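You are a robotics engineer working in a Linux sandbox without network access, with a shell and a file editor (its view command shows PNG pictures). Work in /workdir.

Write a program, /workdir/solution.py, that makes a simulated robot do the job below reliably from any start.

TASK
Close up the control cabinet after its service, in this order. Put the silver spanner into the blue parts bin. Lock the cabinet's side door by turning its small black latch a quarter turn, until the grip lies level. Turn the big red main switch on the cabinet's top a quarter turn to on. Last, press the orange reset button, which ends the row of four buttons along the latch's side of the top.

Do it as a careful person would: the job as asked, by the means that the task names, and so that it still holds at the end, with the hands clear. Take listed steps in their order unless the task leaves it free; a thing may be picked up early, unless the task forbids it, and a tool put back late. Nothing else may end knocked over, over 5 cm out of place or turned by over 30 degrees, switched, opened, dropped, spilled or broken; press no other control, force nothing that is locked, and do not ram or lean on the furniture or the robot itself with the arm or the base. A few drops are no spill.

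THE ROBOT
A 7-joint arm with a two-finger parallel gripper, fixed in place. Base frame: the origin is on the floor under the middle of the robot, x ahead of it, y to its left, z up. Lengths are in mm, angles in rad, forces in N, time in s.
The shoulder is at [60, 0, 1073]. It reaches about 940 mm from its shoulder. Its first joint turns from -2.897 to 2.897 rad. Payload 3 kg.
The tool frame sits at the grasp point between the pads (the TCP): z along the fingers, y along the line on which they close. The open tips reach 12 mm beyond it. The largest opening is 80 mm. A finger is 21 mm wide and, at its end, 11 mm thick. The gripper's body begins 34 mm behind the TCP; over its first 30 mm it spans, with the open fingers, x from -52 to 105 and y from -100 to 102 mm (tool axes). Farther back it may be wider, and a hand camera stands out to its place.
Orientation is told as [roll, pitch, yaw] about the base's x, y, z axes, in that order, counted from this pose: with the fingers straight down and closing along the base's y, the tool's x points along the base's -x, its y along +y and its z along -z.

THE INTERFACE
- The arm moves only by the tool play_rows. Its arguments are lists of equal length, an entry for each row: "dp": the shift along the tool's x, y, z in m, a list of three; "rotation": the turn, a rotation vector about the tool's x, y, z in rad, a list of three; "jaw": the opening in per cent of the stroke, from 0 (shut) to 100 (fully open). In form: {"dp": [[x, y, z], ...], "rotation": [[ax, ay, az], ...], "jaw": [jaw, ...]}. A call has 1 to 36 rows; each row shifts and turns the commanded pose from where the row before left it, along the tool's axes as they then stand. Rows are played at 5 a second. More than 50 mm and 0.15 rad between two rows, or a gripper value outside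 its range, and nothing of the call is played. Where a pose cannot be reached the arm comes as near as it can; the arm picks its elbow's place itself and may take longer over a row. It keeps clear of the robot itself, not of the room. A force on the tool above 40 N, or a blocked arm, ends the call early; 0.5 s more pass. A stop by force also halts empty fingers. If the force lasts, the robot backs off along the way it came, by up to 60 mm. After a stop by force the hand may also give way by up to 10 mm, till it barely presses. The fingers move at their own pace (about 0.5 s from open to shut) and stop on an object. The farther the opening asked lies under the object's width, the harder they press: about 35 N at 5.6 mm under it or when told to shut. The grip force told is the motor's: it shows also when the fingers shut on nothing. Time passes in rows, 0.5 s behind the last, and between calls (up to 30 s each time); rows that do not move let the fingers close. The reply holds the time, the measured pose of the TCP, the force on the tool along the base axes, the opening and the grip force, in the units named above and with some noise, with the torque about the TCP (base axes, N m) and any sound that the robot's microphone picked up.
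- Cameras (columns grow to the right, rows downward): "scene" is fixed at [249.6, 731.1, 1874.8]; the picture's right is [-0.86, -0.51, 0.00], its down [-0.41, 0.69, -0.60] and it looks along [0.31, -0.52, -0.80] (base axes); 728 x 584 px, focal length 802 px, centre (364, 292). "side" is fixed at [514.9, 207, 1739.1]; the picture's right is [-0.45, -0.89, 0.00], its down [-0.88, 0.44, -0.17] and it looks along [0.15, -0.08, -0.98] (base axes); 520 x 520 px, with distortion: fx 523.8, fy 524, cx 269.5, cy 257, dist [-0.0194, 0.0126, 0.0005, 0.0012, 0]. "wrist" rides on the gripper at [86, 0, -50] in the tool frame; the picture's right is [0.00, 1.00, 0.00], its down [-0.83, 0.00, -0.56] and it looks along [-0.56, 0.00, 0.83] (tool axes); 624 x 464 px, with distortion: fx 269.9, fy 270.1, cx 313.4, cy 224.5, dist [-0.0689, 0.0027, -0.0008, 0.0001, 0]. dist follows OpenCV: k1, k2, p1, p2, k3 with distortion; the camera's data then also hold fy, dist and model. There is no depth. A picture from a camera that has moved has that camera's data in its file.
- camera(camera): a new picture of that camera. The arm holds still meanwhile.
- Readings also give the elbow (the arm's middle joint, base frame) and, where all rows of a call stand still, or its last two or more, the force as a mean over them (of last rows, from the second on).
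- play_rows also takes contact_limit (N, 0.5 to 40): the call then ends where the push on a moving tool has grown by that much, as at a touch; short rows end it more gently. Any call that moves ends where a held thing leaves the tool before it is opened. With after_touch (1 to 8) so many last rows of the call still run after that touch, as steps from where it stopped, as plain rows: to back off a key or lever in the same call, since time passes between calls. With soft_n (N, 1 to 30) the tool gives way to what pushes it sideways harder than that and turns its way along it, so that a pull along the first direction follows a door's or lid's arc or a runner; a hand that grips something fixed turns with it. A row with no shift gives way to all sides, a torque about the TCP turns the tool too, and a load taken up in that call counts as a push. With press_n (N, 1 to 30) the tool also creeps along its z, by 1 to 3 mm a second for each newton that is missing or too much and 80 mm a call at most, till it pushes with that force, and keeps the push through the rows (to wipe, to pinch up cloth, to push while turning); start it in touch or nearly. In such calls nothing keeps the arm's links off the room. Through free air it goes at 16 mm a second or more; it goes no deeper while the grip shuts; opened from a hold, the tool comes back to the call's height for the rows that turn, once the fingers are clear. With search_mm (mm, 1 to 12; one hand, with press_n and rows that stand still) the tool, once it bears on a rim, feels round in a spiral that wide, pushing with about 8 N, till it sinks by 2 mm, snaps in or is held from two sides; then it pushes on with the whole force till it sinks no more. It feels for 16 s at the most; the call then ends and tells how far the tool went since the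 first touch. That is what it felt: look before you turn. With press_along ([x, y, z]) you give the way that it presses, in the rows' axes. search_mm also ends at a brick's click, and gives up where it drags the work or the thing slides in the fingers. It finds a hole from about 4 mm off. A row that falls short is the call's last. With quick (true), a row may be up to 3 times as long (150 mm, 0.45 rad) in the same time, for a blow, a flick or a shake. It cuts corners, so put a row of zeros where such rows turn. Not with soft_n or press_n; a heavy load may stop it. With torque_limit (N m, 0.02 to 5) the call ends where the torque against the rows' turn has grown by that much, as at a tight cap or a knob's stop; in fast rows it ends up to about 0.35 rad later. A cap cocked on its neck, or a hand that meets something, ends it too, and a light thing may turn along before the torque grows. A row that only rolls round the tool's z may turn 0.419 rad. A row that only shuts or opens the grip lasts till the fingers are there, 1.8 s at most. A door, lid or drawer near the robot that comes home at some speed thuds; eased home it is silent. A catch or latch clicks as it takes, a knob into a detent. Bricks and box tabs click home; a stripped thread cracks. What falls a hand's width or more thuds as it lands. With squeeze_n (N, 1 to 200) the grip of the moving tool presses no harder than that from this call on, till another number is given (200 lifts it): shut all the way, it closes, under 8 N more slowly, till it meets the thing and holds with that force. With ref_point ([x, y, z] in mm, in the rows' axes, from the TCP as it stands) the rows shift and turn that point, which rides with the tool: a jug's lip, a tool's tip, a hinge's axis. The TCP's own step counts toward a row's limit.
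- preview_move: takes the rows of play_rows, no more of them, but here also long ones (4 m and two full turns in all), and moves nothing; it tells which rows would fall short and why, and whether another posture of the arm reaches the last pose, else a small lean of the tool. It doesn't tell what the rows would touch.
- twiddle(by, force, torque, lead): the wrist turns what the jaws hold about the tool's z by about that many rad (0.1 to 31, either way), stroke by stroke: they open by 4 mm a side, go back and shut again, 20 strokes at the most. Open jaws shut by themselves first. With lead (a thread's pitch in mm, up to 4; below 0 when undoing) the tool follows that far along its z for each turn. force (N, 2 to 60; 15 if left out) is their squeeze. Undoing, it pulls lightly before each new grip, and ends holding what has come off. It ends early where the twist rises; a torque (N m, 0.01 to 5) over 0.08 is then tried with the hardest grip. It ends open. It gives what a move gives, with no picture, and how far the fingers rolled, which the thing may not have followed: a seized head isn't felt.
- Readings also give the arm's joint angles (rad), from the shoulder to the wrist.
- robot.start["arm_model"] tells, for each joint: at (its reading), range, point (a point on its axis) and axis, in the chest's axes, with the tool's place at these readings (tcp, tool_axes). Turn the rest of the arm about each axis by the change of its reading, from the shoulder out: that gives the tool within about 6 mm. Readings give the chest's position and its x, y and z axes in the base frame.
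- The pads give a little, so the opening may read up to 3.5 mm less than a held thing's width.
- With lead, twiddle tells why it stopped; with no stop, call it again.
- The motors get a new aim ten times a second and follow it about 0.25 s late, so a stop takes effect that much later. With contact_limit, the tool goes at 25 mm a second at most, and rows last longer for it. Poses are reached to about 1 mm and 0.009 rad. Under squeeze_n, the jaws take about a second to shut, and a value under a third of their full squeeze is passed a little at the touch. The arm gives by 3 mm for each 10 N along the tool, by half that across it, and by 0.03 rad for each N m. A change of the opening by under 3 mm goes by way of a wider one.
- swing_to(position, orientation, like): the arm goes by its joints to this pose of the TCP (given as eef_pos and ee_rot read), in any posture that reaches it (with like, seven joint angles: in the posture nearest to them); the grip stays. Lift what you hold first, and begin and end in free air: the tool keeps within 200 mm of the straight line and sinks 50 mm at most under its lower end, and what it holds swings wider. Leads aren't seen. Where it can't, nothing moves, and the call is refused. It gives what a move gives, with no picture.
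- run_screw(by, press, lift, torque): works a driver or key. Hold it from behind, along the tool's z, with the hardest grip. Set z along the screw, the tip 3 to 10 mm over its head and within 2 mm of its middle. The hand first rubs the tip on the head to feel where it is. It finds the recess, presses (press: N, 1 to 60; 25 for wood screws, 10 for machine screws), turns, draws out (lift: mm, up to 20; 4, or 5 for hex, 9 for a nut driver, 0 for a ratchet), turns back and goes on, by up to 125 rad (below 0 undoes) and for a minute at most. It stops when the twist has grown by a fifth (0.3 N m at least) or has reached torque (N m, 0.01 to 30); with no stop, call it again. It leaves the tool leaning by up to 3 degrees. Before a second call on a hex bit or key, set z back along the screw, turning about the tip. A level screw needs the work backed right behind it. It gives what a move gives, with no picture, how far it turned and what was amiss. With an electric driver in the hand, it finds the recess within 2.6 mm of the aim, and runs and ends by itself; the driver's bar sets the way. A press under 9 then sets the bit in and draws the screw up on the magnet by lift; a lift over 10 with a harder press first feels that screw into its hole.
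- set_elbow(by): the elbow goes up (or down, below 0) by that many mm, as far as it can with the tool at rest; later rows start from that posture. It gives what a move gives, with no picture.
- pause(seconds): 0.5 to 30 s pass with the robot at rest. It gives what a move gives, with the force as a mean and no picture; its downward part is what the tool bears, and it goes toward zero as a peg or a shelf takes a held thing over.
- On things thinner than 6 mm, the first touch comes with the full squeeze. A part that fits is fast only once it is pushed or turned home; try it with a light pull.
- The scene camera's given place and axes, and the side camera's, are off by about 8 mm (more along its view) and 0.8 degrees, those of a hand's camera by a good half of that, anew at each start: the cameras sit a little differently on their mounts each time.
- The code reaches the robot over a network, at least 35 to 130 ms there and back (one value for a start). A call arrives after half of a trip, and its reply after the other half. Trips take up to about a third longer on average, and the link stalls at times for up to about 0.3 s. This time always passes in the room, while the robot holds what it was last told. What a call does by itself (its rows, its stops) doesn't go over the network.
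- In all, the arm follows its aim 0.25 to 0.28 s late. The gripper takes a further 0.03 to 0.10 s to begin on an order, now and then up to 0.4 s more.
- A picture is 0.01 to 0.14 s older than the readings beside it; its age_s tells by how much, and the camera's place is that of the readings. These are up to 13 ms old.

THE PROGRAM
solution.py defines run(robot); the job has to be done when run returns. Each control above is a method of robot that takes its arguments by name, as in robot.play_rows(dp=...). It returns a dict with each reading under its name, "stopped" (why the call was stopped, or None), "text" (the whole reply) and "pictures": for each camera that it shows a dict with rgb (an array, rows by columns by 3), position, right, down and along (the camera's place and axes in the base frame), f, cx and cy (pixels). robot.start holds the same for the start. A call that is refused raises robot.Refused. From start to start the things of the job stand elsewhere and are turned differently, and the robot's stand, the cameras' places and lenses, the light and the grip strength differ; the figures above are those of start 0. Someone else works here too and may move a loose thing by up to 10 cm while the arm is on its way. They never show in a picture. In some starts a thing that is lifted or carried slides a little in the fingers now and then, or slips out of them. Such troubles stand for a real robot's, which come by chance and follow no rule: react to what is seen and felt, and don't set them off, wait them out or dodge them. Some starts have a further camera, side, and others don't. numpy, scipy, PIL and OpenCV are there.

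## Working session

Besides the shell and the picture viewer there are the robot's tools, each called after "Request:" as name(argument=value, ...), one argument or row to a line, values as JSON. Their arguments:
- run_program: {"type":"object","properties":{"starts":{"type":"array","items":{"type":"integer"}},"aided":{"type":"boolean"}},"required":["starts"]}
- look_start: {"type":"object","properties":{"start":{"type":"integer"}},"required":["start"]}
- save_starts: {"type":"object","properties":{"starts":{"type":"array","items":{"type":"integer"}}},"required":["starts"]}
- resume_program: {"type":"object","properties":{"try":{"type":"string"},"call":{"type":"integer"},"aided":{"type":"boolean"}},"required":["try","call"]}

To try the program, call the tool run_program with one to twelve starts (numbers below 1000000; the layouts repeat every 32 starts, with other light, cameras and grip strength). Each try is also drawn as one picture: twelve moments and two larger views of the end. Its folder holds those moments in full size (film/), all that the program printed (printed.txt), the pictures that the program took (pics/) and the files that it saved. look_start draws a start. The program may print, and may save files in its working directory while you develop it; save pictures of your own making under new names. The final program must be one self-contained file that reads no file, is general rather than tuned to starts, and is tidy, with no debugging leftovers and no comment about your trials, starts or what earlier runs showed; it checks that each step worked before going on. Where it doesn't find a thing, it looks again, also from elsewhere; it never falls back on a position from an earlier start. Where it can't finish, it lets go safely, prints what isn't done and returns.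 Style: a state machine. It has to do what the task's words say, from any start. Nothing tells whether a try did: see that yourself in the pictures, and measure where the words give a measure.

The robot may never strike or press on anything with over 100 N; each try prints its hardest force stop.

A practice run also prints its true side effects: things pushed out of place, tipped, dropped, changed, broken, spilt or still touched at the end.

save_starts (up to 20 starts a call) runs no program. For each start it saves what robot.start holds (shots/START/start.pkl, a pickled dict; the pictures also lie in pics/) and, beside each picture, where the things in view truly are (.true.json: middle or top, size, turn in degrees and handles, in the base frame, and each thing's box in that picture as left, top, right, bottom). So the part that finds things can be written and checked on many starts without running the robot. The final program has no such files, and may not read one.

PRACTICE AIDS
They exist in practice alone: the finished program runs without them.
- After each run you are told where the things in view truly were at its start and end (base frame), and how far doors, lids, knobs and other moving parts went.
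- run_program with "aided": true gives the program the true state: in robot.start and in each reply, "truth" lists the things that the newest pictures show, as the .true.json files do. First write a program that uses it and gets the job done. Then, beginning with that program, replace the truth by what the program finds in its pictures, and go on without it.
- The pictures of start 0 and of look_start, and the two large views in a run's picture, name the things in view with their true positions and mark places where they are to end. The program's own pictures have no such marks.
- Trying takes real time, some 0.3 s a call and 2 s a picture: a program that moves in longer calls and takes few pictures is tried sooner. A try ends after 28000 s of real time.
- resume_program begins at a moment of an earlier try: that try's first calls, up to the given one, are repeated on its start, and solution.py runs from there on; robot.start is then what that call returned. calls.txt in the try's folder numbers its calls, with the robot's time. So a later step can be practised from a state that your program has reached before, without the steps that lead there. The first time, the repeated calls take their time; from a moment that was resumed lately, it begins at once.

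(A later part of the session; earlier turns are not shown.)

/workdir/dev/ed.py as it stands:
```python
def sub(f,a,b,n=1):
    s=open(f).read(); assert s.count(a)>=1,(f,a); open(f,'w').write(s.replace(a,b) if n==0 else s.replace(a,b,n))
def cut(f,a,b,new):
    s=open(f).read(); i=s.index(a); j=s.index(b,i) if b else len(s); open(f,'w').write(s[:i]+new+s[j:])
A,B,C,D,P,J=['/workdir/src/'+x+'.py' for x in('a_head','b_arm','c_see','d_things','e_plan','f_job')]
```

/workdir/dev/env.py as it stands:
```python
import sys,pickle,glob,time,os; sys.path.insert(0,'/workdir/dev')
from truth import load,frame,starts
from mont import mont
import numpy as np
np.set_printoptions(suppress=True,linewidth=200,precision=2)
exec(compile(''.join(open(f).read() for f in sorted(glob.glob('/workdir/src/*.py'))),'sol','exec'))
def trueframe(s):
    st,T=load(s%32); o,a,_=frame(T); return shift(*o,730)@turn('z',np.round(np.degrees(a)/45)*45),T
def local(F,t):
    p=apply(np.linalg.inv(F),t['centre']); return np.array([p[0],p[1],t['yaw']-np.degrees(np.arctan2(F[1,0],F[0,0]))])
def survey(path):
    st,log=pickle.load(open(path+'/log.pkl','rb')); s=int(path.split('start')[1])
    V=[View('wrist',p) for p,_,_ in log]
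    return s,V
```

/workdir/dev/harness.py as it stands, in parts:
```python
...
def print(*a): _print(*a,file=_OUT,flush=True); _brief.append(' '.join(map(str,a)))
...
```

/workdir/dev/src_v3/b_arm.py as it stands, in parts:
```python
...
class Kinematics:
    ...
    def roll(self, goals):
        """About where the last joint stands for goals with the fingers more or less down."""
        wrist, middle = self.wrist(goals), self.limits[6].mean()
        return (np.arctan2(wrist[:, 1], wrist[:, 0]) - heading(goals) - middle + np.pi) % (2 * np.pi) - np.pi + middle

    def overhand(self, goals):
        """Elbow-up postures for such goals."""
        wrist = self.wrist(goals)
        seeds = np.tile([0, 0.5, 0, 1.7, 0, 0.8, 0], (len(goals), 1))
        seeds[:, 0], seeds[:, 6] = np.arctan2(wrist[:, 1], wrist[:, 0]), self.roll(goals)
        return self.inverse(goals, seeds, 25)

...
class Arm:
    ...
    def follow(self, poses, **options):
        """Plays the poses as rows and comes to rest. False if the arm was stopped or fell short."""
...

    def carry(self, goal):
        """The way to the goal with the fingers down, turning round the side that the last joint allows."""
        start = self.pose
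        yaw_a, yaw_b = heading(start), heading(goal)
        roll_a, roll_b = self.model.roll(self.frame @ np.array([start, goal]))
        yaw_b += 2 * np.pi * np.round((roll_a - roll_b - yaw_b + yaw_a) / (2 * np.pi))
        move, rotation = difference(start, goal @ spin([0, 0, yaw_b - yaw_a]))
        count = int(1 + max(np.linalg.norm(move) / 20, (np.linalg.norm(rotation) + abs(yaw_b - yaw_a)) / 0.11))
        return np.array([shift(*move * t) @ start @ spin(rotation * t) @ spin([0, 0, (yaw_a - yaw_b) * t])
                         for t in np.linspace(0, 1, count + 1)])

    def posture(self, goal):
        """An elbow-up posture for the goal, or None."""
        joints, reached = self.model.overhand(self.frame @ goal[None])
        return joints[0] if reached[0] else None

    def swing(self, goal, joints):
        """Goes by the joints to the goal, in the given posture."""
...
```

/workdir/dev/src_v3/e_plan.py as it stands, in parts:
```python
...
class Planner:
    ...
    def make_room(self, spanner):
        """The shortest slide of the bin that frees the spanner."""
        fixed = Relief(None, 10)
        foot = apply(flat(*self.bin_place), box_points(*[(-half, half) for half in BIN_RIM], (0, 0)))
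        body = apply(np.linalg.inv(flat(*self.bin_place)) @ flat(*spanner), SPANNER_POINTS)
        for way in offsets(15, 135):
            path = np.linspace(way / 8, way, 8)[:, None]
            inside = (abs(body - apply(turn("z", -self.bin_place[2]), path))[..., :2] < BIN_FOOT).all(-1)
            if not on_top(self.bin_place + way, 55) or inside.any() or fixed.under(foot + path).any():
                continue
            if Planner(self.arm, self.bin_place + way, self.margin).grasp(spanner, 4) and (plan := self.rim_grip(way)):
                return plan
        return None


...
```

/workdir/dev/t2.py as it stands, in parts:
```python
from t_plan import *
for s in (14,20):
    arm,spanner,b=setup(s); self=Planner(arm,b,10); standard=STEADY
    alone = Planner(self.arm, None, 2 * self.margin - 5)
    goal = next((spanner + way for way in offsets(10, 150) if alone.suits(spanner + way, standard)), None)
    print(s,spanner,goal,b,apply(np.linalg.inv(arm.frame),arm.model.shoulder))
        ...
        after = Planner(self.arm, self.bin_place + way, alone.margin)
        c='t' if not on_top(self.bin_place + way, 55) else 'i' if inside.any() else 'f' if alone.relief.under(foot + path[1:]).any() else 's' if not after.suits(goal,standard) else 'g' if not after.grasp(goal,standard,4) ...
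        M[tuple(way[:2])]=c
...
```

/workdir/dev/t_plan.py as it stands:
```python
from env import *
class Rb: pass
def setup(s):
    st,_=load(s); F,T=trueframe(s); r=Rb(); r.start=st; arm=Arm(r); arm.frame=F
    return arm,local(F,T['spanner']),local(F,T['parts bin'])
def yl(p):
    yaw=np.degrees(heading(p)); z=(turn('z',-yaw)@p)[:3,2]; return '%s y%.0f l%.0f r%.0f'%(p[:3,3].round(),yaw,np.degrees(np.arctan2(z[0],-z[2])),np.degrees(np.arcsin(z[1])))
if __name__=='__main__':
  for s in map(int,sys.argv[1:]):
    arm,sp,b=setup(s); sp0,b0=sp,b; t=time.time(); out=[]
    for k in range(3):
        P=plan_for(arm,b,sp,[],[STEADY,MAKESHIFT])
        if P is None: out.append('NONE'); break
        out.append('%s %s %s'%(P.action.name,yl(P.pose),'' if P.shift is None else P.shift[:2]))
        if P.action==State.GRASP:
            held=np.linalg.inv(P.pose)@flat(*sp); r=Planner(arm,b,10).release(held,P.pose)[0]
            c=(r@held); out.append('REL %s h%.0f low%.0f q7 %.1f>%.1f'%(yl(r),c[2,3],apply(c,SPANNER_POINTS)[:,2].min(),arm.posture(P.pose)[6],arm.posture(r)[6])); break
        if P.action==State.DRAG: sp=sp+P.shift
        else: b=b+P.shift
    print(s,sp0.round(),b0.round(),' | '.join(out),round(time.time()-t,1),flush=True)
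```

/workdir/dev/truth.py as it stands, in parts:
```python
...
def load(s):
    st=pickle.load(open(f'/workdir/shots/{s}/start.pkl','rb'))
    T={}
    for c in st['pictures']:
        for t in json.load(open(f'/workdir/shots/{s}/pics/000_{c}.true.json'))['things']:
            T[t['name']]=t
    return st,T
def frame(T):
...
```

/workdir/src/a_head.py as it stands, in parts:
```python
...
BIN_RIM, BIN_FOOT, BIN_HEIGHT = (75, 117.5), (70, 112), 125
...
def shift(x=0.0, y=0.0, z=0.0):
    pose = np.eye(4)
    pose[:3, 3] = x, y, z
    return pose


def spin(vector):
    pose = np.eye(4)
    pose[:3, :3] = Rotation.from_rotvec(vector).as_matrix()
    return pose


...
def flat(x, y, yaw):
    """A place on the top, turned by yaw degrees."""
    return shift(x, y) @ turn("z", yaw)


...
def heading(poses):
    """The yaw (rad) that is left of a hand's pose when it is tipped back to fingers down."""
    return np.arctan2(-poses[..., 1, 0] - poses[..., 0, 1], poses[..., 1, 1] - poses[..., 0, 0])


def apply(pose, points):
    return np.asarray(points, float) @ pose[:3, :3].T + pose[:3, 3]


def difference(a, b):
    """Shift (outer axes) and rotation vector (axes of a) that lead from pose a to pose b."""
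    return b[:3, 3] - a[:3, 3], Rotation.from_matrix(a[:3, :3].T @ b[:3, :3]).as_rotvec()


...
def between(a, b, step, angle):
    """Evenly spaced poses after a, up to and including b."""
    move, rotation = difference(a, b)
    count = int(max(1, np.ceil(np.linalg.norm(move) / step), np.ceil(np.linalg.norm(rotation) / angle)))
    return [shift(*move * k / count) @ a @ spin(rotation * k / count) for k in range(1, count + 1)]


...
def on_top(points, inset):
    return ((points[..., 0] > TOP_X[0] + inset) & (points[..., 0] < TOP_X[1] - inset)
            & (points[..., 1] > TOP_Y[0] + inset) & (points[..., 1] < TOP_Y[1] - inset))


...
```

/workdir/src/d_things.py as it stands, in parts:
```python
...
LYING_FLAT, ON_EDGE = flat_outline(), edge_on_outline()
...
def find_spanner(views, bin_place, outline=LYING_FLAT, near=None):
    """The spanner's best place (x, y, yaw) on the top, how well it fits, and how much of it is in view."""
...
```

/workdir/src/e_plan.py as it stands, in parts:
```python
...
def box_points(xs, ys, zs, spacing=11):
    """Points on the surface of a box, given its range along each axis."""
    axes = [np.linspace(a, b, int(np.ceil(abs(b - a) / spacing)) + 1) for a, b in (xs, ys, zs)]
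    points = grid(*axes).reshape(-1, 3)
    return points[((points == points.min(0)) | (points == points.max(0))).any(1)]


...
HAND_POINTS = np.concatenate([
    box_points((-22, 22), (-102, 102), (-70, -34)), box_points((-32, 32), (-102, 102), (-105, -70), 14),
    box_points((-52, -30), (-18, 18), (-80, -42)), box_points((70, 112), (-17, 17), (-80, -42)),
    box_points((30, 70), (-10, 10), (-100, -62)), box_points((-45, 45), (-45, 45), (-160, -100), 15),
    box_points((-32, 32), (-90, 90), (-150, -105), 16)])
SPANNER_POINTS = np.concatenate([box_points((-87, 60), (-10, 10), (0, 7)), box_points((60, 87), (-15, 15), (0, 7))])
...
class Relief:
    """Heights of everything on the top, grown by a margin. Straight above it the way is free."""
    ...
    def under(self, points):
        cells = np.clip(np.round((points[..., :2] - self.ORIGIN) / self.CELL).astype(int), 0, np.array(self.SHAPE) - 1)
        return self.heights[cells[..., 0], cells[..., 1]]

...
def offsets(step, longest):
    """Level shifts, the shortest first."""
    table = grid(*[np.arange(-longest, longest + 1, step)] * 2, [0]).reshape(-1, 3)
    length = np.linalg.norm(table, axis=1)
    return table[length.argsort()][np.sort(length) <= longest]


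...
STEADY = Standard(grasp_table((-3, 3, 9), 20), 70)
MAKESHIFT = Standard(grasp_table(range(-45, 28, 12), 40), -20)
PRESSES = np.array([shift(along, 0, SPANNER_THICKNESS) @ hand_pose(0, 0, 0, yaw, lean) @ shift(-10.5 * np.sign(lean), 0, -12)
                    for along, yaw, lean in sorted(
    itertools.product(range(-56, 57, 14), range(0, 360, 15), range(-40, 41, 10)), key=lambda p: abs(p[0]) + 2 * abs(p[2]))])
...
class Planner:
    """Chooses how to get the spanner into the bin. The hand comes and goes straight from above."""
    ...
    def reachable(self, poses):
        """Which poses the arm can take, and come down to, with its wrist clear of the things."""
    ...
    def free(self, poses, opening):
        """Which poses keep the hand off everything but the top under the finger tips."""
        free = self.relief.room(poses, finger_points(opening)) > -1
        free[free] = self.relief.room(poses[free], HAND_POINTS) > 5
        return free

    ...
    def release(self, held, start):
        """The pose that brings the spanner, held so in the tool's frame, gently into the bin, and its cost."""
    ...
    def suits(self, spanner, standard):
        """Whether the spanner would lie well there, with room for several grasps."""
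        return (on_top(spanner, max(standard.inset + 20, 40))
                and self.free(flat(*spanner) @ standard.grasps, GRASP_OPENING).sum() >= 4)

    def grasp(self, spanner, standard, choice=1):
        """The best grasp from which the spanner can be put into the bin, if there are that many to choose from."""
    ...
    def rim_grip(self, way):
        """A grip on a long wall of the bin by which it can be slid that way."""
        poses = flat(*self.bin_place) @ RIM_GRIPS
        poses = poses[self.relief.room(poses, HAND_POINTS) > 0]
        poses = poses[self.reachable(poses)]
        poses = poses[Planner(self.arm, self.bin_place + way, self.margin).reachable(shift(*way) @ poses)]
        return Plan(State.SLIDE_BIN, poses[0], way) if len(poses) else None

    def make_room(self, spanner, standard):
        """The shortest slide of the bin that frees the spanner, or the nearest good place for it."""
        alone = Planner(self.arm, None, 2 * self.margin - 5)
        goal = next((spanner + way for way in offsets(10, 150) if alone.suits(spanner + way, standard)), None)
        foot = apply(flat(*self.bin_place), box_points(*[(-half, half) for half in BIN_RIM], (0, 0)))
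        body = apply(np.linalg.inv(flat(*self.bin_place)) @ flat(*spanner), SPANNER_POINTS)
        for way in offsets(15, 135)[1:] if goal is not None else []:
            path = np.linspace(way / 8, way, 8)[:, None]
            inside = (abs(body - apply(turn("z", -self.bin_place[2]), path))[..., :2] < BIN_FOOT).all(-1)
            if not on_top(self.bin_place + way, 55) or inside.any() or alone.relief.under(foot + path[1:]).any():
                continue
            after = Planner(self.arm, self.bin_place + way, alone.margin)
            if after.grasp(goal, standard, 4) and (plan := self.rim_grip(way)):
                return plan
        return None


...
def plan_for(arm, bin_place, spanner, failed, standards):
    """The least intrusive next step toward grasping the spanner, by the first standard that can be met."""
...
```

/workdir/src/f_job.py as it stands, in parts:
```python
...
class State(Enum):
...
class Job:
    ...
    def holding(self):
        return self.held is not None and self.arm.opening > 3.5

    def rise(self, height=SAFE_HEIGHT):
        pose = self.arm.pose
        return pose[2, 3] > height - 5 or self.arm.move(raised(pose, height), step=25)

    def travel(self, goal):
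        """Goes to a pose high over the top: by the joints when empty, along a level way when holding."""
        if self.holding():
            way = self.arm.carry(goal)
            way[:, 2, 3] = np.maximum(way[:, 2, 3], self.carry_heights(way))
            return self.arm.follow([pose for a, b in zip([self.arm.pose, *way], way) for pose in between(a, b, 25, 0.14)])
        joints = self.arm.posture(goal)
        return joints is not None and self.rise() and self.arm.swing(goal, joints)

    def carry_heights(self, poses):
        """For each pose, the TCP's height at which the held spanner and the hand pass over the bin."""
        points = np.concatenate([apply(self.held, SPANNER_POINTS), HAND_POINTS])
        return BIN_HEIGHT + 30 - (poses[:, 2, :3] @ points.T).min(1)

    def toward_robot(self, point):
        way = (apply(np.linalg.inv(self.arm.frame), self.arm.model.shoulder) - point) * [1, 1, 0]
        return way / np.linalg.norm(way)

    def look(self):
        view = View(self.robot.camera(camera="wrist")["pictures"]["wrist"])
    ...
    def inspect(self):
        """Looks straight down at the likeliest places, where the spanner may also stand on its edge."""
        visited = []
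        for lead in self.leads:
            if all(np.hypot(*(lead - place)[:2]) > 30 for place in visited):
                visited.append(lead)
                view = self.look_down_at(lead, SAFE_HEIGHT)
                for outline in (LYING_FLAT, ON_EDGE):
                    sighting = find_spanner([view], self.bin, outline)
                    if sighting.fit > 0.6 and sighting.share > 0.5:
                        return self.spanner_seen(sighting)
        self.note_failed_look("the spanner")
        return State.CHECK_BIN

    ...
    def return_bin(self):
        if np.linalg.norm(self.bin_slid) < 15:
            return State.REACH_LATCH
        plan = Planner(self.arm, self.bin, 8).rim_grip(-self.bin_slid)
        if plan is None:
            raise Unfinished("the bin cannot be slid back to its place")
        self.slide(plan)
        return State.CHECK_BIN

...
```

View /workdir/dev/v.jpg

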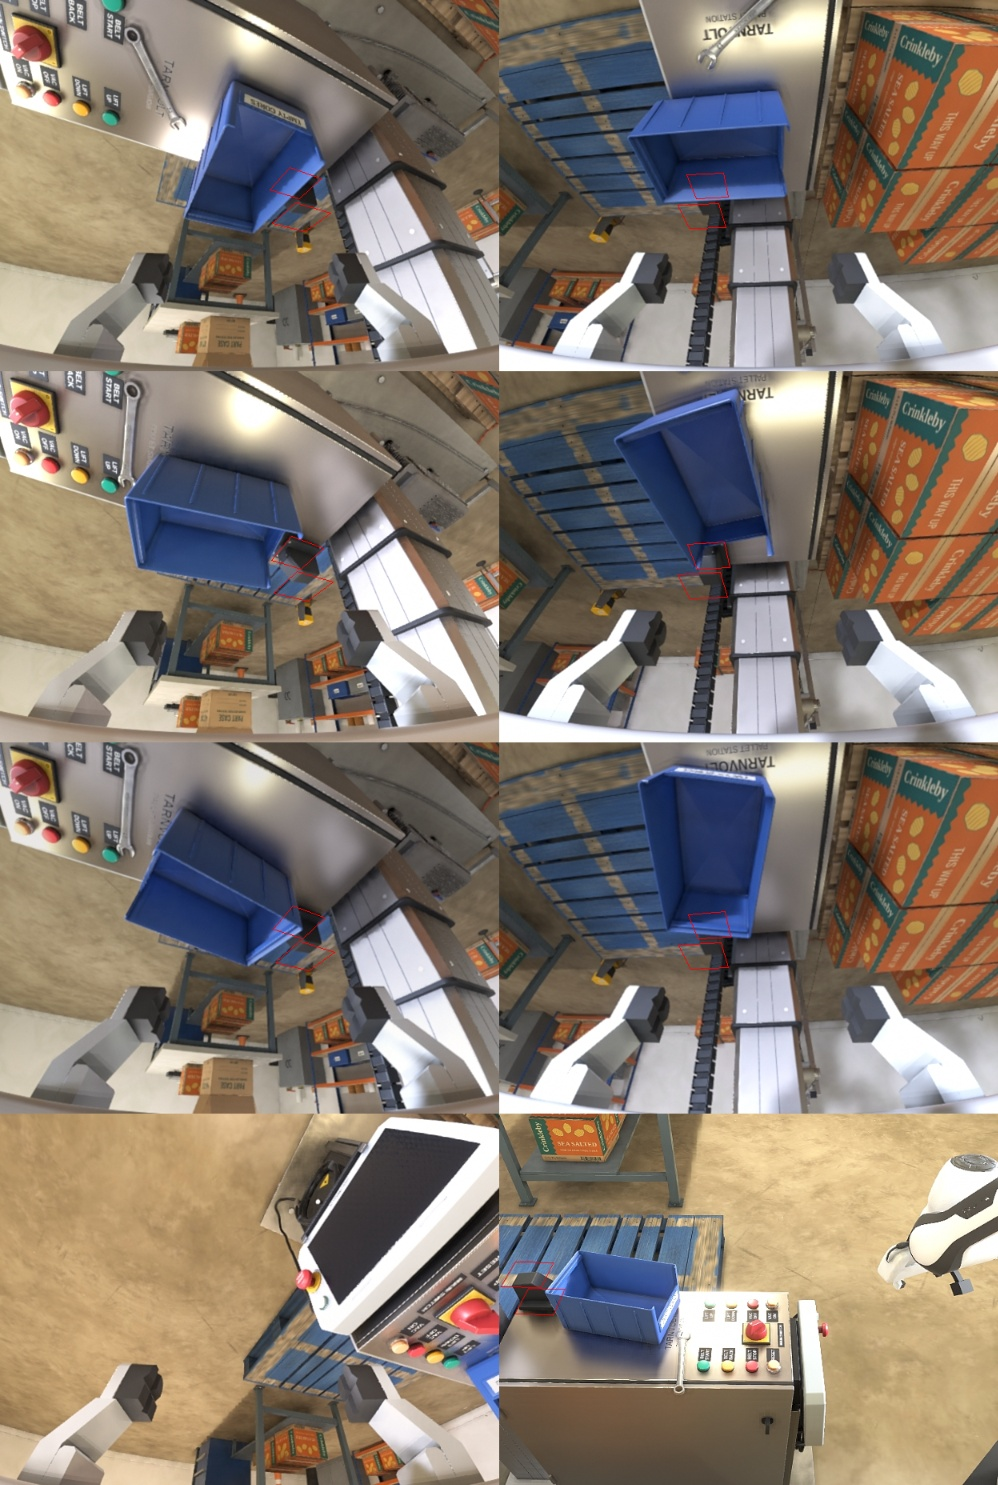

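```bash
cd /workdir; cat > /tmp/e4.py <<'EOF'
import sys; sys.path.insert(0,'dev')
from ed import *
sub(P,"        alone = Planner(self.arm, None, 2 * self.margin - 5)\n","        alone, fixed = Planner(self.arm, None, 2 * self.margin - 5), Relief(None, 3)\n")
sub(P,"alone.relief.under(foot + path[1:]).any()","fixed.under(foot + path).any()")
sub(P,"offsets(15, 135)[1:]","offsets(15, 165)[1:]")
# level carry
cut(B,'    def carry(self, goal):','    def posture','''    def carry(self, goal, lateness):
        """A straight way to the goal. The hand turns about the upright, round the side that its last joint allows,
        and tips later the greater the lateness is."""
        start = self.pose
        yaw = heading(goal) - heading(start)
        roll_a, roll_b = self.model.roll(self.frame @ np.array([start, goal]))
        yaw += 2 * np.pi * np.round((roll_a - roll_b - yaw) / (2 * np.pi))
        move, tip = difference(start, goal)[0], difference(spin([0, 0, yaw]) @ start, goal)[1]
        count = int(1 + max(np.linalg.norm(move) / 20, (np.linalg.norm(tip) + abs(yaw)) / 0.11))
        parts = np.linspace(0, 1, count + 1)
        way = np.array([spin([0, 0, yaw * part]) @ start @ spin(tip * part ** lateness) for part in parts])
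        way[:, :3, 3] = start[:3, 3] + np.outer(parts, move)
        return way

''')
cut(J,'    def travel(self, goal):','    def toward_robot','''    def travel(self, goal):
        """Goes to a pose high over the top: by the joints when empty, along a straight way when holding."""
        if self.holding():
            way = self.carrying_way(goal)
            return self.arm.follow([pose for a, b in zip([self.arm.pose, *way], way) for pose in between(a, b, 25, 0.14)])
        joints = self.arm.posture(goal)
        return joints is not None and self.rise() and self.arm.swing(goal, joints)

    def carrying_way(self, goal):
        """Poses that keep the held spanner higher than the bin, and level for as long as the arm's reach allows."""
        points = np.concatenate([apply(self.held, SPANNER_POINTS), HAND_POINTS])
        for lateness in (6, 3, 2, 1, 0.6):
            way = self.arm.carry(goal, lateness)
            way[:, 2, 3] = np.maximum(way[:, 2, 3], BIN_HEIGHT + 30 - (way[:, 2, :3] @ points.T).min(1))
            if self.arm.model.overhand(self.arm.frame @ way)[1].all():
                break
        return way

''')
EOF
python /tmp/e4.py; cd dev; cat > t3.py <<'EOF'
from t_plan import *
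for s in map(int,sys.argv[1:]):
    arm,sp,b=setup(s); out=[]
    for k in range(4):
        P=plan_for(arm,b,sp,[],[STEADY,MAKESHIFT])
        out.append('%s %s'%(P.action.name,yl(P.pose) if P.shift is None else P.shift[:2]))
        if P.action==State.GRASP:
            held=np.linalg.inv(P.pose)@flat(*sp); r=Planner(arm,b,10).release(held,P.pose)[0]
            arm.commanded=arm.frame@P.pose; points = np.concatenate([apply(held, SPANNER_POINTS), HAND_POINTS])
            for lateness in (6, 3, 2, 1, 0.6):
                way = arm.carry(shift(z=40)@r, lateness)
                way[:, 2, 3] = np.maximum(way[:, 2, 3], BIN_HEIGHT + 30 - (way[:, 2, :3] @ points.T).min(1))
                q,ok=arm.model.overhand(arm.frame @ way)
                if ok.all(): break
            out.append(f'late {lateness} {ok.all()} n{len(way)} dq {abs(np.diff(q,axis=0)).max():.2f} zmax {way[:,2,3].max():.0f} end+{way[-1,2,3]-r[2,3]:.0f} q4min {q[:,3].min():.2f}'); break
        if P.action==State.DRAG: sp=sp+P.shift
        else: b=b+P.shift
    print(s,' | '.join(out),flush=True)
EOF
export OMP_NUM_THREADS=1; (timeout 560 python t3.py $(seq 0 15) > /tmp/p0.txt 2>&1 &  timeout 560 python t3.py $(seq 16 31) > /tmp/p1.txt 2>&1; wait); cat /tmp/p0.txt /tmp/p1.txt
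```

```text
0 DRAG [-10 -60] | GRASP [ 43. 162.  12.] y162 l0 r0 | late 3 True n13 dq 0.12 zmax 218 end+92 q4min 0.83
1 DRAG [ 30 -40] | GRASP [-34. 190.  12.] y-179 l0 r0 | late 3 True n19 dq 0.11 zmax 198 end+59 q4min 0.85
2 GRASP [-36. 201.  12.] y-150 l0 r0 | late 6 True n14 dq 0.22 zmax 218 end+95 q4min 0.88
3 GRASP [-19. 198.  12.] y38 l0 r0 | late 0.6 False n28 dq 0.18 zmax 216 end+77 q4min 0.75
4 SLIDE_BIN [-30  60] | GRASP [ 51. 196.  15.] y180 l-20 r0 | late 0.6 False n27 dq 0.17 zmax 235 end+109 q4min 0.75
5 DRAG [ 30 -30] | GRASP [-11. 166.  15.] y180 l20 r0 | late 1 True n19 dq 0.08 zmax 240 end+104 q4min 0.89
6 DRAG [-20 -20] | GRASP [-20. 145.  12.] y-0 l0 r0 | late 3 True n18 dq 0.16 zmax 228 end+84 q4min 0.85
7 DRAG [-20 -50] | GRASP [ 13. 170.  12.] y171 l0 r0 | late 6 True n14 dq 0.09 zmax 197 end+86 q4min 0.83
8 DRAG [-60 -50] | GRASP [-31. 146.  12.] y180 l0 r0 | late 3 True n15 dq 0.20 zmax 195 end+45 q4min 0.88
9 SLIDE_BIN [ 0 90] | GRASP [  6. 162.  12.] y180 l0 r0 | late 3 True n14 dq 0.11 zmax 210 end+94 q4min 1.01
10 GRASP [  2. 182.  15.] y-144 l-20 r-0 | late 6 True n13 dq 0.17 zmax 200 end+77 q4min 1.02
11 GRASP [ 38. 192.  12.] y175 l0 r0 | late 3 True n14 dq 0.11 zmax 222 end+99 q4min 0.86
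12 SLIDE_BIN [-60  60] | GRASP [ 12. 153.  12.] y180 l0 r0 | late 3 True n15 dq 0.11 zmax 213 end+97 q4min 0.89
13 DRAG [  0 -30] | GRASP [ 18. 161.  12.] y-163 l0 r0 | late 3 True n22 dq 0.10 zmax 197 end+63 q4min 0.79
14 DRAG [-70  40] | GRASP [-87. 172.  16.] y-180 l-40 r0 | late 0.6 True n27 dq 0.17 zmax 257 end+137 q4min 0.86
15 GRASP [ 50. 187.  12.] y51 l0 r0 | late 0.6 False n28 dq 0.24 zmax 218 end+95 q4min 0.75
16 GRASP [-45. 189.  12.] y83 l0 r0 | late 3 True n17 dq 0.11 zmax 204 end+56 q4min 0.94
17 DRAG [  0 -50] | GRASP [-28. 146.  12.] y-0 l0 r0 | late 6 True n19 dq 0.15 zmax 218 end+92 q4min 0.89
18 GRASP [  6. 159.  15.] y180 l-20 r0 | late 2 True n18 dq 0.12 zmax 217 end+68 q4min 0.95
19 SLIDE_BIN [-90  90] | DRAG [ 0 10] | GRASP [  6. 146.  12.] y0 l0 r0 | late 6 True n22 dq 0.18 zmax 198 end+59 q4min 0.92
20 SLIDE_BIN [-105   60] | GRASP [  5. 139.  14.] y0 l-10 r0 | late 6 True n19 dq 0.11 zmax 199 end+86 q4min 0.87
21 GRASP [ -7. 175.  14.] y33 l-10 r-0 | late 2 True n17 dq 0.08 zmax 205 end+76 q4min 0.92
22 DRAG [40  0] | GRASP [ 46. 148.  14.] y-0 l10 r0 | late 0.6 False n44 dq 0.24 zmax 219 end+103 q4min 0.75
23 GRASP [-36. 179.  12.] y136 l0 r0 | late 3 True n16 dq 0.09 zmax 198 end+59 q4min 0.92
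24 DRAG [ 30 -20] | GRASP [-33. 198.  12.] y-163 l0 r0 | late 3 True n14 dq 0.19 zmax 206 end+50 q4min 0.83
25 DRAG [  0 -40] | GRASP [ 37. 155.  12.] y-180 l0 r0 | late 6 True n14 dq 0.19 zmax 222 end+99 q4min 0.77
26 DRAG [-80 -40] | GRASP [-13. 173.  12.] y149 l0 r0 | late 3 True n14 dq 0.11 zmax 209 end+72 q4min 0.90
27 SLIDE_BIN [ 0 30] | GRASP [ -0. 180.  15.] y-168 l-20 r-0 | late 0.6 False n26 dq 0.27 zmax 241 end+99 q4min 0.75
28 SLIDE_BIN [-15  60] | GRASP [  6. 146.  14.] y-180 l-10 r0 | late 1 True n22 dq 0.11 zmax 211 end+76 q4min 0.76
29 DRAG [  0 -70] | GRASP [-18. 169.  12.] y171 l0 r0 | late 2 True n17 dq 0.14 zmax 196 end+43 q4min 0.87
30 DRAG [-30 -50] | GRASP [  3. 146.  12.] y180 l0 r0 | late 6 True n14 dq 0.14 zmax 207 end+91 q4min 0.80
31 DRAG [-50 -10] | GRASP [-35. 166.  15.] y-176 l-20 r-0 | late 2 True n18 dq 0.10 zmax 224 end+75 q4min 0.87
```

```bash
cd /workdir; cat > /tmp/e5.py <<'EOF'
import sys; sys.path.insert(0,'dev')
from ed import *
cut(B,'    def carry(self, goal, lateness):','    def posture','''    def carry(self, goal, lateness):
        """A straight way to the goal. The hand turns early, about the upright and round the side that its last
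        joint allows. It tips the later, the greater the lateness is."""
        start = self.pose
        yaw = heading(goal) - heading(start)
        roll_a, roll_b = self.model.roll(self.frame @ np.array([start, goal]))
        yaw += 2 * np.pi * np.round((roll_a - roll_b - yaw) / (2 * np.pi))
        move, tip = difference(start, goal)[0], difference(spin([0, 0, yaw]) @ start, goal)[1]
        parts = np.linspace(0, 1, int(2 + max(np.linalg.norm(move) / 20, np.linalg.norm(tip) / 0.1, abs(yaw) / 0.2)))
        way = np.array([spin([0, 0, yaw * (1 - (1 - part) ** 3)]) @ start @ spin(tip * part ** lateness)
                        for part in parts])
        way[:, :3, 3] = start[:3, 3] + np.outer(parts, move)
        return way

''')
EOF
python /tmp/e5.py; cd dev; sed -i "s/n{len(way)} /n{len(way)}\/{sum(len(between(a,b,25,.14)) for a,b in zip([arm.pose,*way],way))} /" t3.py; export OMP_NUM_THREADS=1; (timeout 560 python t3.py $(seq 0 15) > /tmp/p0.txt 2>&1 &  timeout 560 python t3.py $(seq 16 31) > /tmp/p1.txt 2>&1; wait); cat /tmp/p0.txt /tmp/p1.txt | awk -F'|' '{printf "%s |%s\n", substr($1,1,2), $NF}'; sed -i 's/for s in (14,20)/for s in (14,)/; s/alone.relief.under(foot + path\[1:\])/Relief(None,3).under(foot + path)/' t2.py; python t2.py
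```

```text
0  | late 3 True n13/20 dq 0.12 zmax 218 end+92 q4min 0.91
1  | late 3 True n16/27 dq 0.29 zmax 198 end+59 q4min 0.89
2  | late 6 True n14/22 dq 0.20 zmax 218 end+95 q4min 0.83
3  | late 3 True n14/31 dq 0.46 zmax 216 end+77 q4min 0.77
4  | late 0.6 True n14/29 dq 0.33 zmax 235 end+109 q4min 0.82
5  | late 1 True n13/23 dq 0.13 zmax 240 end+104 q4min 0.87
6  | late 1 True n14/24 dq 0.18 zmax 228 end+84 q4min 1.04
7  | late 6 True n14/20 dq 0.09 zmax 197 end+86 q4min 0.84
8  | late 3 True n15/23 dq 0.16 zmax 195 end+45 q4min 0.85
9  | late 3 True n14/20 dq 0.10 zmax 210 end+94 q4min 1.03
10 | late 6 True n13/21 dq 0.23 zmax 200 end+77 q4min 1.02
11 | late 3 True n14/21 dq 0.13 zmax 222 end+99 q4min 0.89
12 | late 3 True n15/21 dq 0.09 zmax 213 end+97 q4min 0.92
13 | late 3 True n16/30 dq 0.37 zmax 197 end+63 q4min 0.84
14 | late 0.6 True n13/29 dq 0.35 zmax 257 end+137 q4min 0.86
15 | late 3 True n14/31 dq 0.46 zmax 218 end+95 q4min 0.86
16 | late 3 True n17/23 dq 0.11 zmax 204 end+56 q4min 0.94
17 | late 3 True n15/25 dq 0.27 zmax 218 end+92 q4min 1.05
18 | late 2 True n14/22 dq 0.17 zmax 217 end+68 q4min 0.87
19 | late 6 True n17/31 dq 0.30 zmax 198 end+59 q4min 0.95
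20 | late 6 True n17/28 dq 0.23 zmax 199 end+86 q4min 0.89
21 | late 3 True n17/25 dq 0.14 zmax 205 end+76 q4min 0.78
22 | late 0.6 False n22/48 dq 0.59 zmax 219 end+103 q4min 0.75
23 | late 3 True n16/22 dq 0.15 zmax 198 end+59 q4min 0.92
24 | late 3 True n14/22 dq 0.18 zmax 206 end+50 q4min 0.80
25 | late 6 True n14/22 dq 0.20 zmax 222 end+99 q4min 0.79
26 | late 3 True n14/20 dq 0.09 zmax 209 end+72 q4min 0.92
27 | late 0.6 False n14/28 dq 0.43 zmax 241 end+99 q4min 0.75
28 | late 1 True n16/28 dq 0.33 zmax 211 end+76 q4min 0.85
29 | late 2 True n16/25 dq 0.21 zmax 196 end+43 q4min 0.93
30 | late 6 True n14/21 dq 0.14 zmax 207 end+91 q4min 0.79
31 | late 2 True n14/23 dq 0.25 zmax 224 end+75 q4min 0.89
14 [  3.54 132.23   0.  ] [  3.54 152.23   0.  ] [ 60.81 304.06 -12.  ] [-373.99 -471.57  342.8 ]
 180             f            
 165         ffffffttt        
 150       ffffffffttttt      
 135      ffffffffftttttt     
 120     ffffffffffttttttt    
 105    tfffffffffftttttttt   
  90   ttssffffffffttttttttt  
  75   ttsssfffffffttttttttt  
  60  tttsssssffffftttttttttt 
  45  tttsssssssssstttttttttt 
  30  tttsssssssssstttttttttt 
  15  tttsssssssssstttttttttt 
   0 ttttssssssss sttttttttttt
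 -15  tttsssssssssstttttttttt 
 -30  tttsssssssssstttttttttt 
```

```bash
cd /workdir/dev; sed "s/^            out.append(f'late/            print(ok*1, q[:,3], q[:,6], way[:,2,3].round(), sep='\\\\n'); out.append(f'late/" t3.py > t3b.py; OMP_NUM_THREADS=1 python t3b.py 22 27; python -c "
import pickle; print(pickle.load(open('/workdir/shots/0/start.pkl','rb'))['arm_model']['range'])"
```

```text
[1 1 0 0 0 0 0 0 1 1 1 1 1 1 1 1 1 1 1 1 1 1]
[1.1  0.9  0.75 0.75 0.75 0.75 0.75 0.75 0.84 0.92 0.98 1.01 1.03 1.04 1.05 1.04 1.03 1.02 1.   0.98 0.96 0.93]
[ 0.68  0.09 -0.4  -0.82 -1.19 -1.52 -1.8  -2.05 -2.26 -2.44 -2.61 -2.75 -2.87 -2.96 -3.04 -3.09 -3.13 -3.14 -3.15 -3.14 -3.13 -3.12]
[169. 178. 183. 186. 190. 192. 195. 197. 200. 202. 204. 205. 207. 209. 210. 212. 213. 215. 216. 217. 218. 219.]
22 DRAG [40  0] | GRASP [ 46. 148.  14.] y-0 l10 r0 | late 0.6 False n22/48 dq 0.59 zmax 219 end+103 q4min 0.75
[1 0 0 0 0 0 0 1 1 1 1 1 1 1]
[1.1  0.75 0.75 0.75 0.75 0.75 0.75 0.82 0.89 0.93 0.96 0.97 0.96 0.95]
[-2.61 -2.34 -2.05 -1.81 -1.61 -1.46 -1.35 -1.26 -1.21 -1.17 -1.16 -1.16 -1.17 -1.19]
[170. 190. 200. 207. 213. 218. 223. 227. 230. 233. 235. 237. 239. 241.]
27 SLIDE_BIN [ 0 30] | GRASP [ -0. 180.  15.] y-168 l-20 r-0 | late 0.6 False n14/28 dq 0.43 zmax 241 end+99 q4min 0.75
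[[-2.86234, 2.86234], [-1.72788, 1.72788], [-2.86234, 2.86234], [0.10472, 3.03687], [-2.86234, 2.86234], [-0.57596, 3.12414], [-3.64774, 2.07694]]
```

```bash
cd /workdir; cat > /tmp/e6.py <<'EOF'
import sys; sys.path.insert(0,'dev')
from ed import *
cut(B,'    def carry(self, goal, lateness):','    def posture','''    def carry(self, goal, lateness):
        """A straight way to the goal, turning round the side that the last joint allows.

        The greater the lateness, the later on the way the hand tips over."""
        start = self.pose
        yaw = heading(goal) - heading(start)
        roll_a, roll_b = self.model.roll(self.frame @ np.array([start, goal]))
        yaw += 2 * np.pi * np.round((roll_a - roll_b - yaw) / (2 * np.pi))
        move, tip = difference(start, goal @ spin([0, 0, yaw]))
        parts = np.linspace(0, 1, int(2 + max(np.linalg.norm(move) / 20, (np.linalg.norm(tip) + abs(yaw)) / 0.11)))
        return np.array([shift(*move * part) @ start @ spin(tip * part ** lateness) @ spin([0, 0, -yaw * part])
                         for part in parts])

''')
sub(J,"(6, 3, 2, 1, 0.6)","(6, 3, 2, 1, 0.7)")
EOF
python /tmp/e6.py; cd dev; sed -i 's/0\.6):/0.7):/' t3.py; export OMP_NUM_THREADS=1; (timeout 560 python t3.py $(seq 0 15) > /tmp/p0.txt 2>&1 &  timeout 560 python t3.py $(seq 16 31) > /tmp/p1.txt 2>&1; wait); cat /tmp/p0.txt /tmp/p1.txt | awk -F'|' '{printf "%s |%s\n", substr($1,1,2), $NF}' | cut -c1-40 | paste - - -
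```

```text
0  | late 3 True n13/21 dq 0.11 zmax 218	1  | late 3 True n19/25 dq 0.10 zmax 198	2  | late 6 True n14/22 dq 0.23 zmax 218
3  | late 3 True n28/34 dq 0.07 zmax 216	4  | late 3 True n24/30 dq 0.09 zmax 235	5  | late 2 True n18/24 dq 0.09 zmax 240
6  | late 3 True n18/25 dq 0.11 zmax 228	7  | late 6 True n14/20 dq 0.09 zmax 197	8  | late 3 True n15/22 dq 0.18 zmax 195
9  | late 3 True n14/20 dq 0.10 zmax 210	10 | late 6 True n13/20 dq 0.19 zmax 200	11 | late 3 True n14/21 dq 0.11 zmax 222
12 | late 3 True n15/21 dq 0.09 zmax 213	13 | late 3 True n22/28 dq 0.10 zmax 197	14 | late 6 True n24/32 dq 0.14 zmax 257
15 | late 3 True n28/34 dq 0.07 zmax 218	16 | late 3 True n17/23 dq 0.11 zmax 204	17 | late 6 True n19/27 dq 0.15 zmax 218
18 | late 3 True n15/22 dq 0.12 zmax 217	19 | late 6 True n22/29 dq 0.17 zmax 198	20 | late 6 True n18/24 dq 0.11 zmax 199
21 | late 2 True n17/23 dq 0.08 zmax 205	22 | late 2 True n42/48 dq 0.09 zmax 219	23 | late 3 True n16/22 dq 0.09 zmax 198
24 | late 3 True n14/22 dq 0.18 zmax 206	25 | late 6 True n14/22 dq 0.20 zmax 222	26 | late 3 True n14/20 dq 0.08 zmax 209
27 | late 3 True n22/28 dq 0.09 zmax 241	28 | late 3 True n20/26 dq 0.10 zmax 211	29 | late 2 True n17/23 dq 0.10 zmax 196
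30 | late 6 True n14/21 dq 0.14 zmax 207	31 | late 6 True n16/24 dq 0.16 zmax 224	
```

```bash
cd /workdir; cat > /tmp/e7.py <<'EOF'
import sys; sys.path.insert(0,'dev')
from ed import *
sub(J,'''                for outline in (LYING_FLAT, ON_EDGE):
                    sighting = find_spanner([view], self.bin, outline)
                    if sighting.fit > 0.6 and sighting.share > 0.5:''','''                for outline, inset in ((LYING_FLAT, -5), (ON_EDGE, 12)):
                    sighting = find_spanner([view], self.bin, outline)
                    if sighting.fit > 0.6 and sighting.share > 0.5 and on_top(sighting.place, inset):''')
sub(J,"if np.linalg.norm(self.bin_slid) < 15:","if np.linalg.norm(self.bin_slid) < 15 or not on_top(self.bin - self.bin_slid, 40):")
EOF
python /tmp/e7.py; grep -h "MOVED" runs/01[2-8]*/trace.txt | grep -v "press_n\|open 39\|open 40\|contact_limit': 10" | grep -o "MOVED.*" | sort | uniq | head -40; cd dev; cat > t4.py <<'EOF'
from t_plan import *
seed=int(sys.argv[1]); rng=np.random.default_rng(seed); t0=time.time(); C=Counter()
while time.time()-t0<520:
    s=rng.integers(32); arm,sp,b=setup(s)
    for k in range(500):
        a=rng.uniform(0,6.28); d=np.array([np.cos(a),np.sin(a),0])*rng.uniform(30,100); sp2,b2=(sp+d+[0,0,rng.uniform(-25,25)],b) if seed%2 else (sp,b+d)
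        body=apply(flat(*sp2),SPANNER_POINTS); loc=apply(np.linalg.inv(flat(*b2)),body); foot=apply(flat(*b2), box_points(*[(-h,h) for h in BIN_FOOT],(0,0)))
        if on_top(sp2,25) and on_top(b2,55) and not Relief(None,0).under(body).any() and not Relief(None,0).under(foot).any() and not (abs(loc[:,:2])<BIN_FOOT).all(1).any(): break
    else: continue
    sp,b=sp2,b2; out=[]; tt=time.time()
    for k in range(7):
        P=plan_for(arm,b,sp,[],[STEADY,MAKESHIFT] if k<4 else [MAKESHIFT])
        if P is None: out.append('NONE'); break
        if P.action==State.GRASP:
            st=any(abs(flat(*sp)@g-P.pose).max()<1e-6 for g in STEADY.grasps) and on_top(sp,70); out.append('steady' if st else 'make'); break
        out.append(P.action.name[0])
        if P.action==State.DRAG: sp=sp+P.shift
        else: b=b+P.shift
    if np.linalg.norm(b-b2)>15 and Planner(arm,b,8).rim_grip(b2-b) is None: out.append('NORETURN')
    C[' '.join(out)]+=1
    if out[-1] not in('steady','make') or time.time()-tt>25: print(s,sp2.round(),b2.round(),out,round(time.time()-tt),flush=True)
print(C)
EOF
export OMP_NUM_THREADS=1; (timeout 570 python t4.py 1 > /tmp/p0.txt 2>&1 &  timeout 570 python t4.py 2 > /tmp/p1.txt 2>&1; wait); cat /tmp/p0.txt /tmp/p1.txt
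```

```text
MOVED parts bin [-24.  70.   0.]
MOVED spanner [  0. -23.   0.]
MOVED spanner [ -2. -60.   0.]
MOVED spanner [ 0. -8.  0.]
MOVED spanner [ 5. -8.  0.]
MOVED spanner [-1.  7.  0.]
MOVED spanner [-12.  63.   0.]
MOVED spanner [-9. 62.  0.]
MOVED spanner [23. 24.  0.]
MOVED spanner [35. 67.  0.]
MOVED spanner [41. 41.  0.]
MOVED spanner [56.  1.  0.]
MOVED spanner [83. 30.  0.]
0 [ 49. 262. 185.] [ 57. 356. -90.] ['NONE'] 2
11 [ 30. 281.  -5.] [ 43. 388. -98.] ['NONE'] 3
28 [ 84. 179. -17.] [-15. 336. 172.] ['NONE'] 4
0 [ 19. 258. 172.] [ 57. 356. -90.] ['NONE'] 2
31 [  96.  161. -162.] [ -21.  371. -129.] ['NONE'] 17
30 [-12. 263. -22.] [  25.  347. -113.] ['NONE'] 3
29 [ 30. 276.  -2.] [-28. 416.  15.] ['NONE'] 1
8 [ 99. 178. -11.] [ -23.  371. -126.] ['NONE'] 12
7 [111. 262.   9.] [-21. 374.  79.] ['NONE'] 2
8 [ -1. 243. -19.] [ -23.  371. -126.] ['NONE'] 1
29 [ 52. 180. -33.] [-28. 416.  15.] ['NONE'] 10
5 [-32. 252.  19.] [-33. 371. -54.] ['NONE'] 1
31 [  72.  222. -152.] [ -21.  371. -129.] ['NONE'] 2
Counter({'D steady': 59, 'steady': 29, 'S steady': 17, 'NONE': 13, 'S D steady': 9, 'make': 4, 'D D steady': 4, 'D make': 2, 'S make': 2, 'S D D steady': 1, 'S S S S make': 1})
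8 [ 26. 196.   0.] [  12.  420. -126.] ['NONE'] 0
18 [  3. 159.   0.] [ 40. 408.  50.] ['NONE'] 0
31 [  30.  177. -176.] [   6.  315. -129.] ['NONE'] 23
8 [ 26. 196.   0.] [ -31.  417. -126.] ['NONE'] 0
8 [ 26. 196.   0.] [ -71.  449. -126.] ['NONE'] 0
4 [ 48. 196.   0.] [ 43. 340.   6.] ['NONE'] 2
27 [  3. 181.  12.] [ -31.  425. -179.] ['D', 'D', 'make'] 27
18 [  3. 159.   0.] [-17. 445.  50.] ['NONE'] 0
8 [ 26. 196.   0.] [  28.  422. -126.] ['NONE'] 0
8 [ 26. 196.   0.] [ -36.  424. -126.] ['NONE'] 0
Counter({'steady': 56, 'D steady': 48, 'S steady': 34, 'NONE': 9, 'D make': 7, 'make': 4, 'D D steady': 2, 'S D steady': 2, 'D S D steady': 1, 'D S steady': 1, 'D D make': 1})
```

```bash
cd /workdir/dev; cat > t5.py <<'EOF'
from t_plan import *
CASES=[(28,[84,179,-17],None),(31,[96,161,-162],None),(8,[99,178,-11],None),(7,[111,262,9],None),(29,[52,180,-33],None),(31,[72,222,-152],None),(31,None,[6,315,-129]),(4,None,[43,340,6]),
 (0,[49,262,185],None),(11,[30,281,-5],None),(0,[19,258,172],None),(30,[-12,263,-22],None),(29,[30,276,-2],None),(8,[-1,243,-19],None),(5,[-32,252,19],None),
 (8,None,[12,420,-126]),(18,None,[40,408,50]),(8,None,[-31,417,-126]),(8,None,[-71,449,-126]),(18,None,[-17,445,50])]
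def case(c):
    arm,sp,b=setup(c[0]); return arm,np.array(c[1] or sp,float),np.array(c[2] or b,float)
if __name__=='__main__':
  for c in CASES:
    arm,spanner,b=case(c); self=Planner(arm,b,5); standard=MAKESHIFT
    presses = flat(*spanner) @ PRESSES; presses = presses[self.free(presses, 0)]; nf=len(presses); presses = presses[self.reachable(presses)][:80]
    tight, body = Relief(self.bin_place, 3), apply(flat(*spanner), SPANNER_POINTS)
    touching, roomy = tight.under(body) > 0, Planner(self.arm, self.bin_place, 2 * self.margin - 5)
    C=Counter()
    for way in offsets(20, 150)[1:] if len(presses) else []:
        path, goal = np.linspace(way / 8, way, 8), spanner + way
        if tight.under(body[~touching] + path[:, None]).any(): C['blocked']+=1; continue
        if not roomy.suits(goal, standard): C['unsuit']+=1; continue
        poses = presses[on_top(presses[:, :3, 3] + way, 10)]
        for part in path: poses = poses[self.free(shift(*part) @ poses, 0)]
        if not len(poses): C['handpath']+=1; continue
        poses = poses[self.reachable(shift(*way) @ poses)]
        if not len(poses): C['endreach']+=1; continue
        g=flat(*goal)@standard.grasps; g=g[roomy.free(g,30)]; n=roomy.reachable(g).sum()
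        C['few grasps' if n<4 else 'ok' if roomy.grasp(goal,standard,4) else 'norelease']+=1
    print(c,'sh',apply(np.linalg.inv(arm.frame),arm.model.shoulder).round(),'free',nf,'reach',len(presses),'overbin',self.reachable(self.over_bin).sum(),dict(C),flush=True)
EOF
OMP_NUM_THREADS=1 python t5.py
```

```text
(28, [84, 179, -17], None) sh [-725. -172.  343.] free 261 reach 0 overbin 1082 {}
(31, [96, 161, -162], None) sh [-707. -214.  343.] free 937 reach 2 overbin 487 {'few grasps': 1, 'unsuit': 50, 'blocked': 107, 'endreach': 1, 'handpath': 12}
(8, [99, 178, -11], None) sh [-607. -314.  343.] free 721 reach 4 overbin 474 {'few grasps': 7, 'unsuit': 62, 'handpath': 5, 'blocked': 97}
(7, [111, 262, 9], None) sh [-474. -322.  343.] free 93 reach 0 overbin 3418 {}
(29, [52, 180, -33], None) sh [-607. -314.  343.] free 1045 reach 80 overbin 181 {'blocked': 131, 'few grasps': 6, 'endreach': 2, 'unsuit': 32}
(31, [72, 222, -152], None) sh [-707. -214.  343.] free 53 reach 0 overbin 487 {}
(31, None, [6, 315, -129]) sh [-707. -214.  343.] free 1 reach 1 overbin 920 {'unsuit': 6, 'blocked': 165}
(4, None, [43, 340, 6]) sh [-357. -464.  343.] free 0 reach 0 overbin 722 {}
(0, [49, 262, 185], None) sh [-375. -421.  343.] free 0 reach 0 overbin 1122 {}
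(11, [30, 281, -5], None) sh [-525. -272.  343.] free 0 reach 0 overbin 1880 {}
(0, [19, 258, 172], None) sh [-375. -421.  343.] free 0 reach 0 overbin 1122 {}
(30, [-12, 263, -22], None) sh [-557. -264.  343.] free 0 reach 0 overbin 2829 {}
(29, [30, 276, -2], None) sh [-607. -314.  343.] free 5 reach 0 overbin 181 {}
(8, [-1, 243, -19], None) sh [-607. -314.  343.] free 0 reach 0 overbin 474 {}
(5, [-32, 252, 19], None) sh [-307. -514.  343.] free 0 reach 0 overbin 580 {}
(8, None, [12, 420, -126]) sh [-607. -314.  343.] free 920 reach 80 overbin 0 {'norelease': 53, 'unsuit': 40, 'endreach': 6, 'blocked': 72}
(18, None, [40, 408, 50]) sh [-357. -464.  343.] free 1364 reach 80 overbin 0 {'norelease': 54, 'blocked': 84, 'unsuit': 31, 'few grasps': 1, 'endreach': 1}
(8, None, [-31, 417, -126]) sh [-607. -314.  343.] free 753 reach 80 overbin 0 {'norelease': 40, 'few grasps': 5, 'unsuit': 43, 'endreach': 9, 'blocked': 73, 'handpath': 1}
(8, None, [-71, 449, -126]) sh [-607. -314.  343.] free 1398 reach 80 overbin 0 {'norelease': 44, 'few grasps': 5, 'endreach': 23, 'blocked': 53, 'unsuit': 46}
(18, None, [-17, 445, 50]) sh [-357. -464.  343.] free 1441 reach 80 overbin 0 {'norelease': 53, 'blocked': 72, 'few grasps': 3, 'unsuit': 34, 'endreach': 9}
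```

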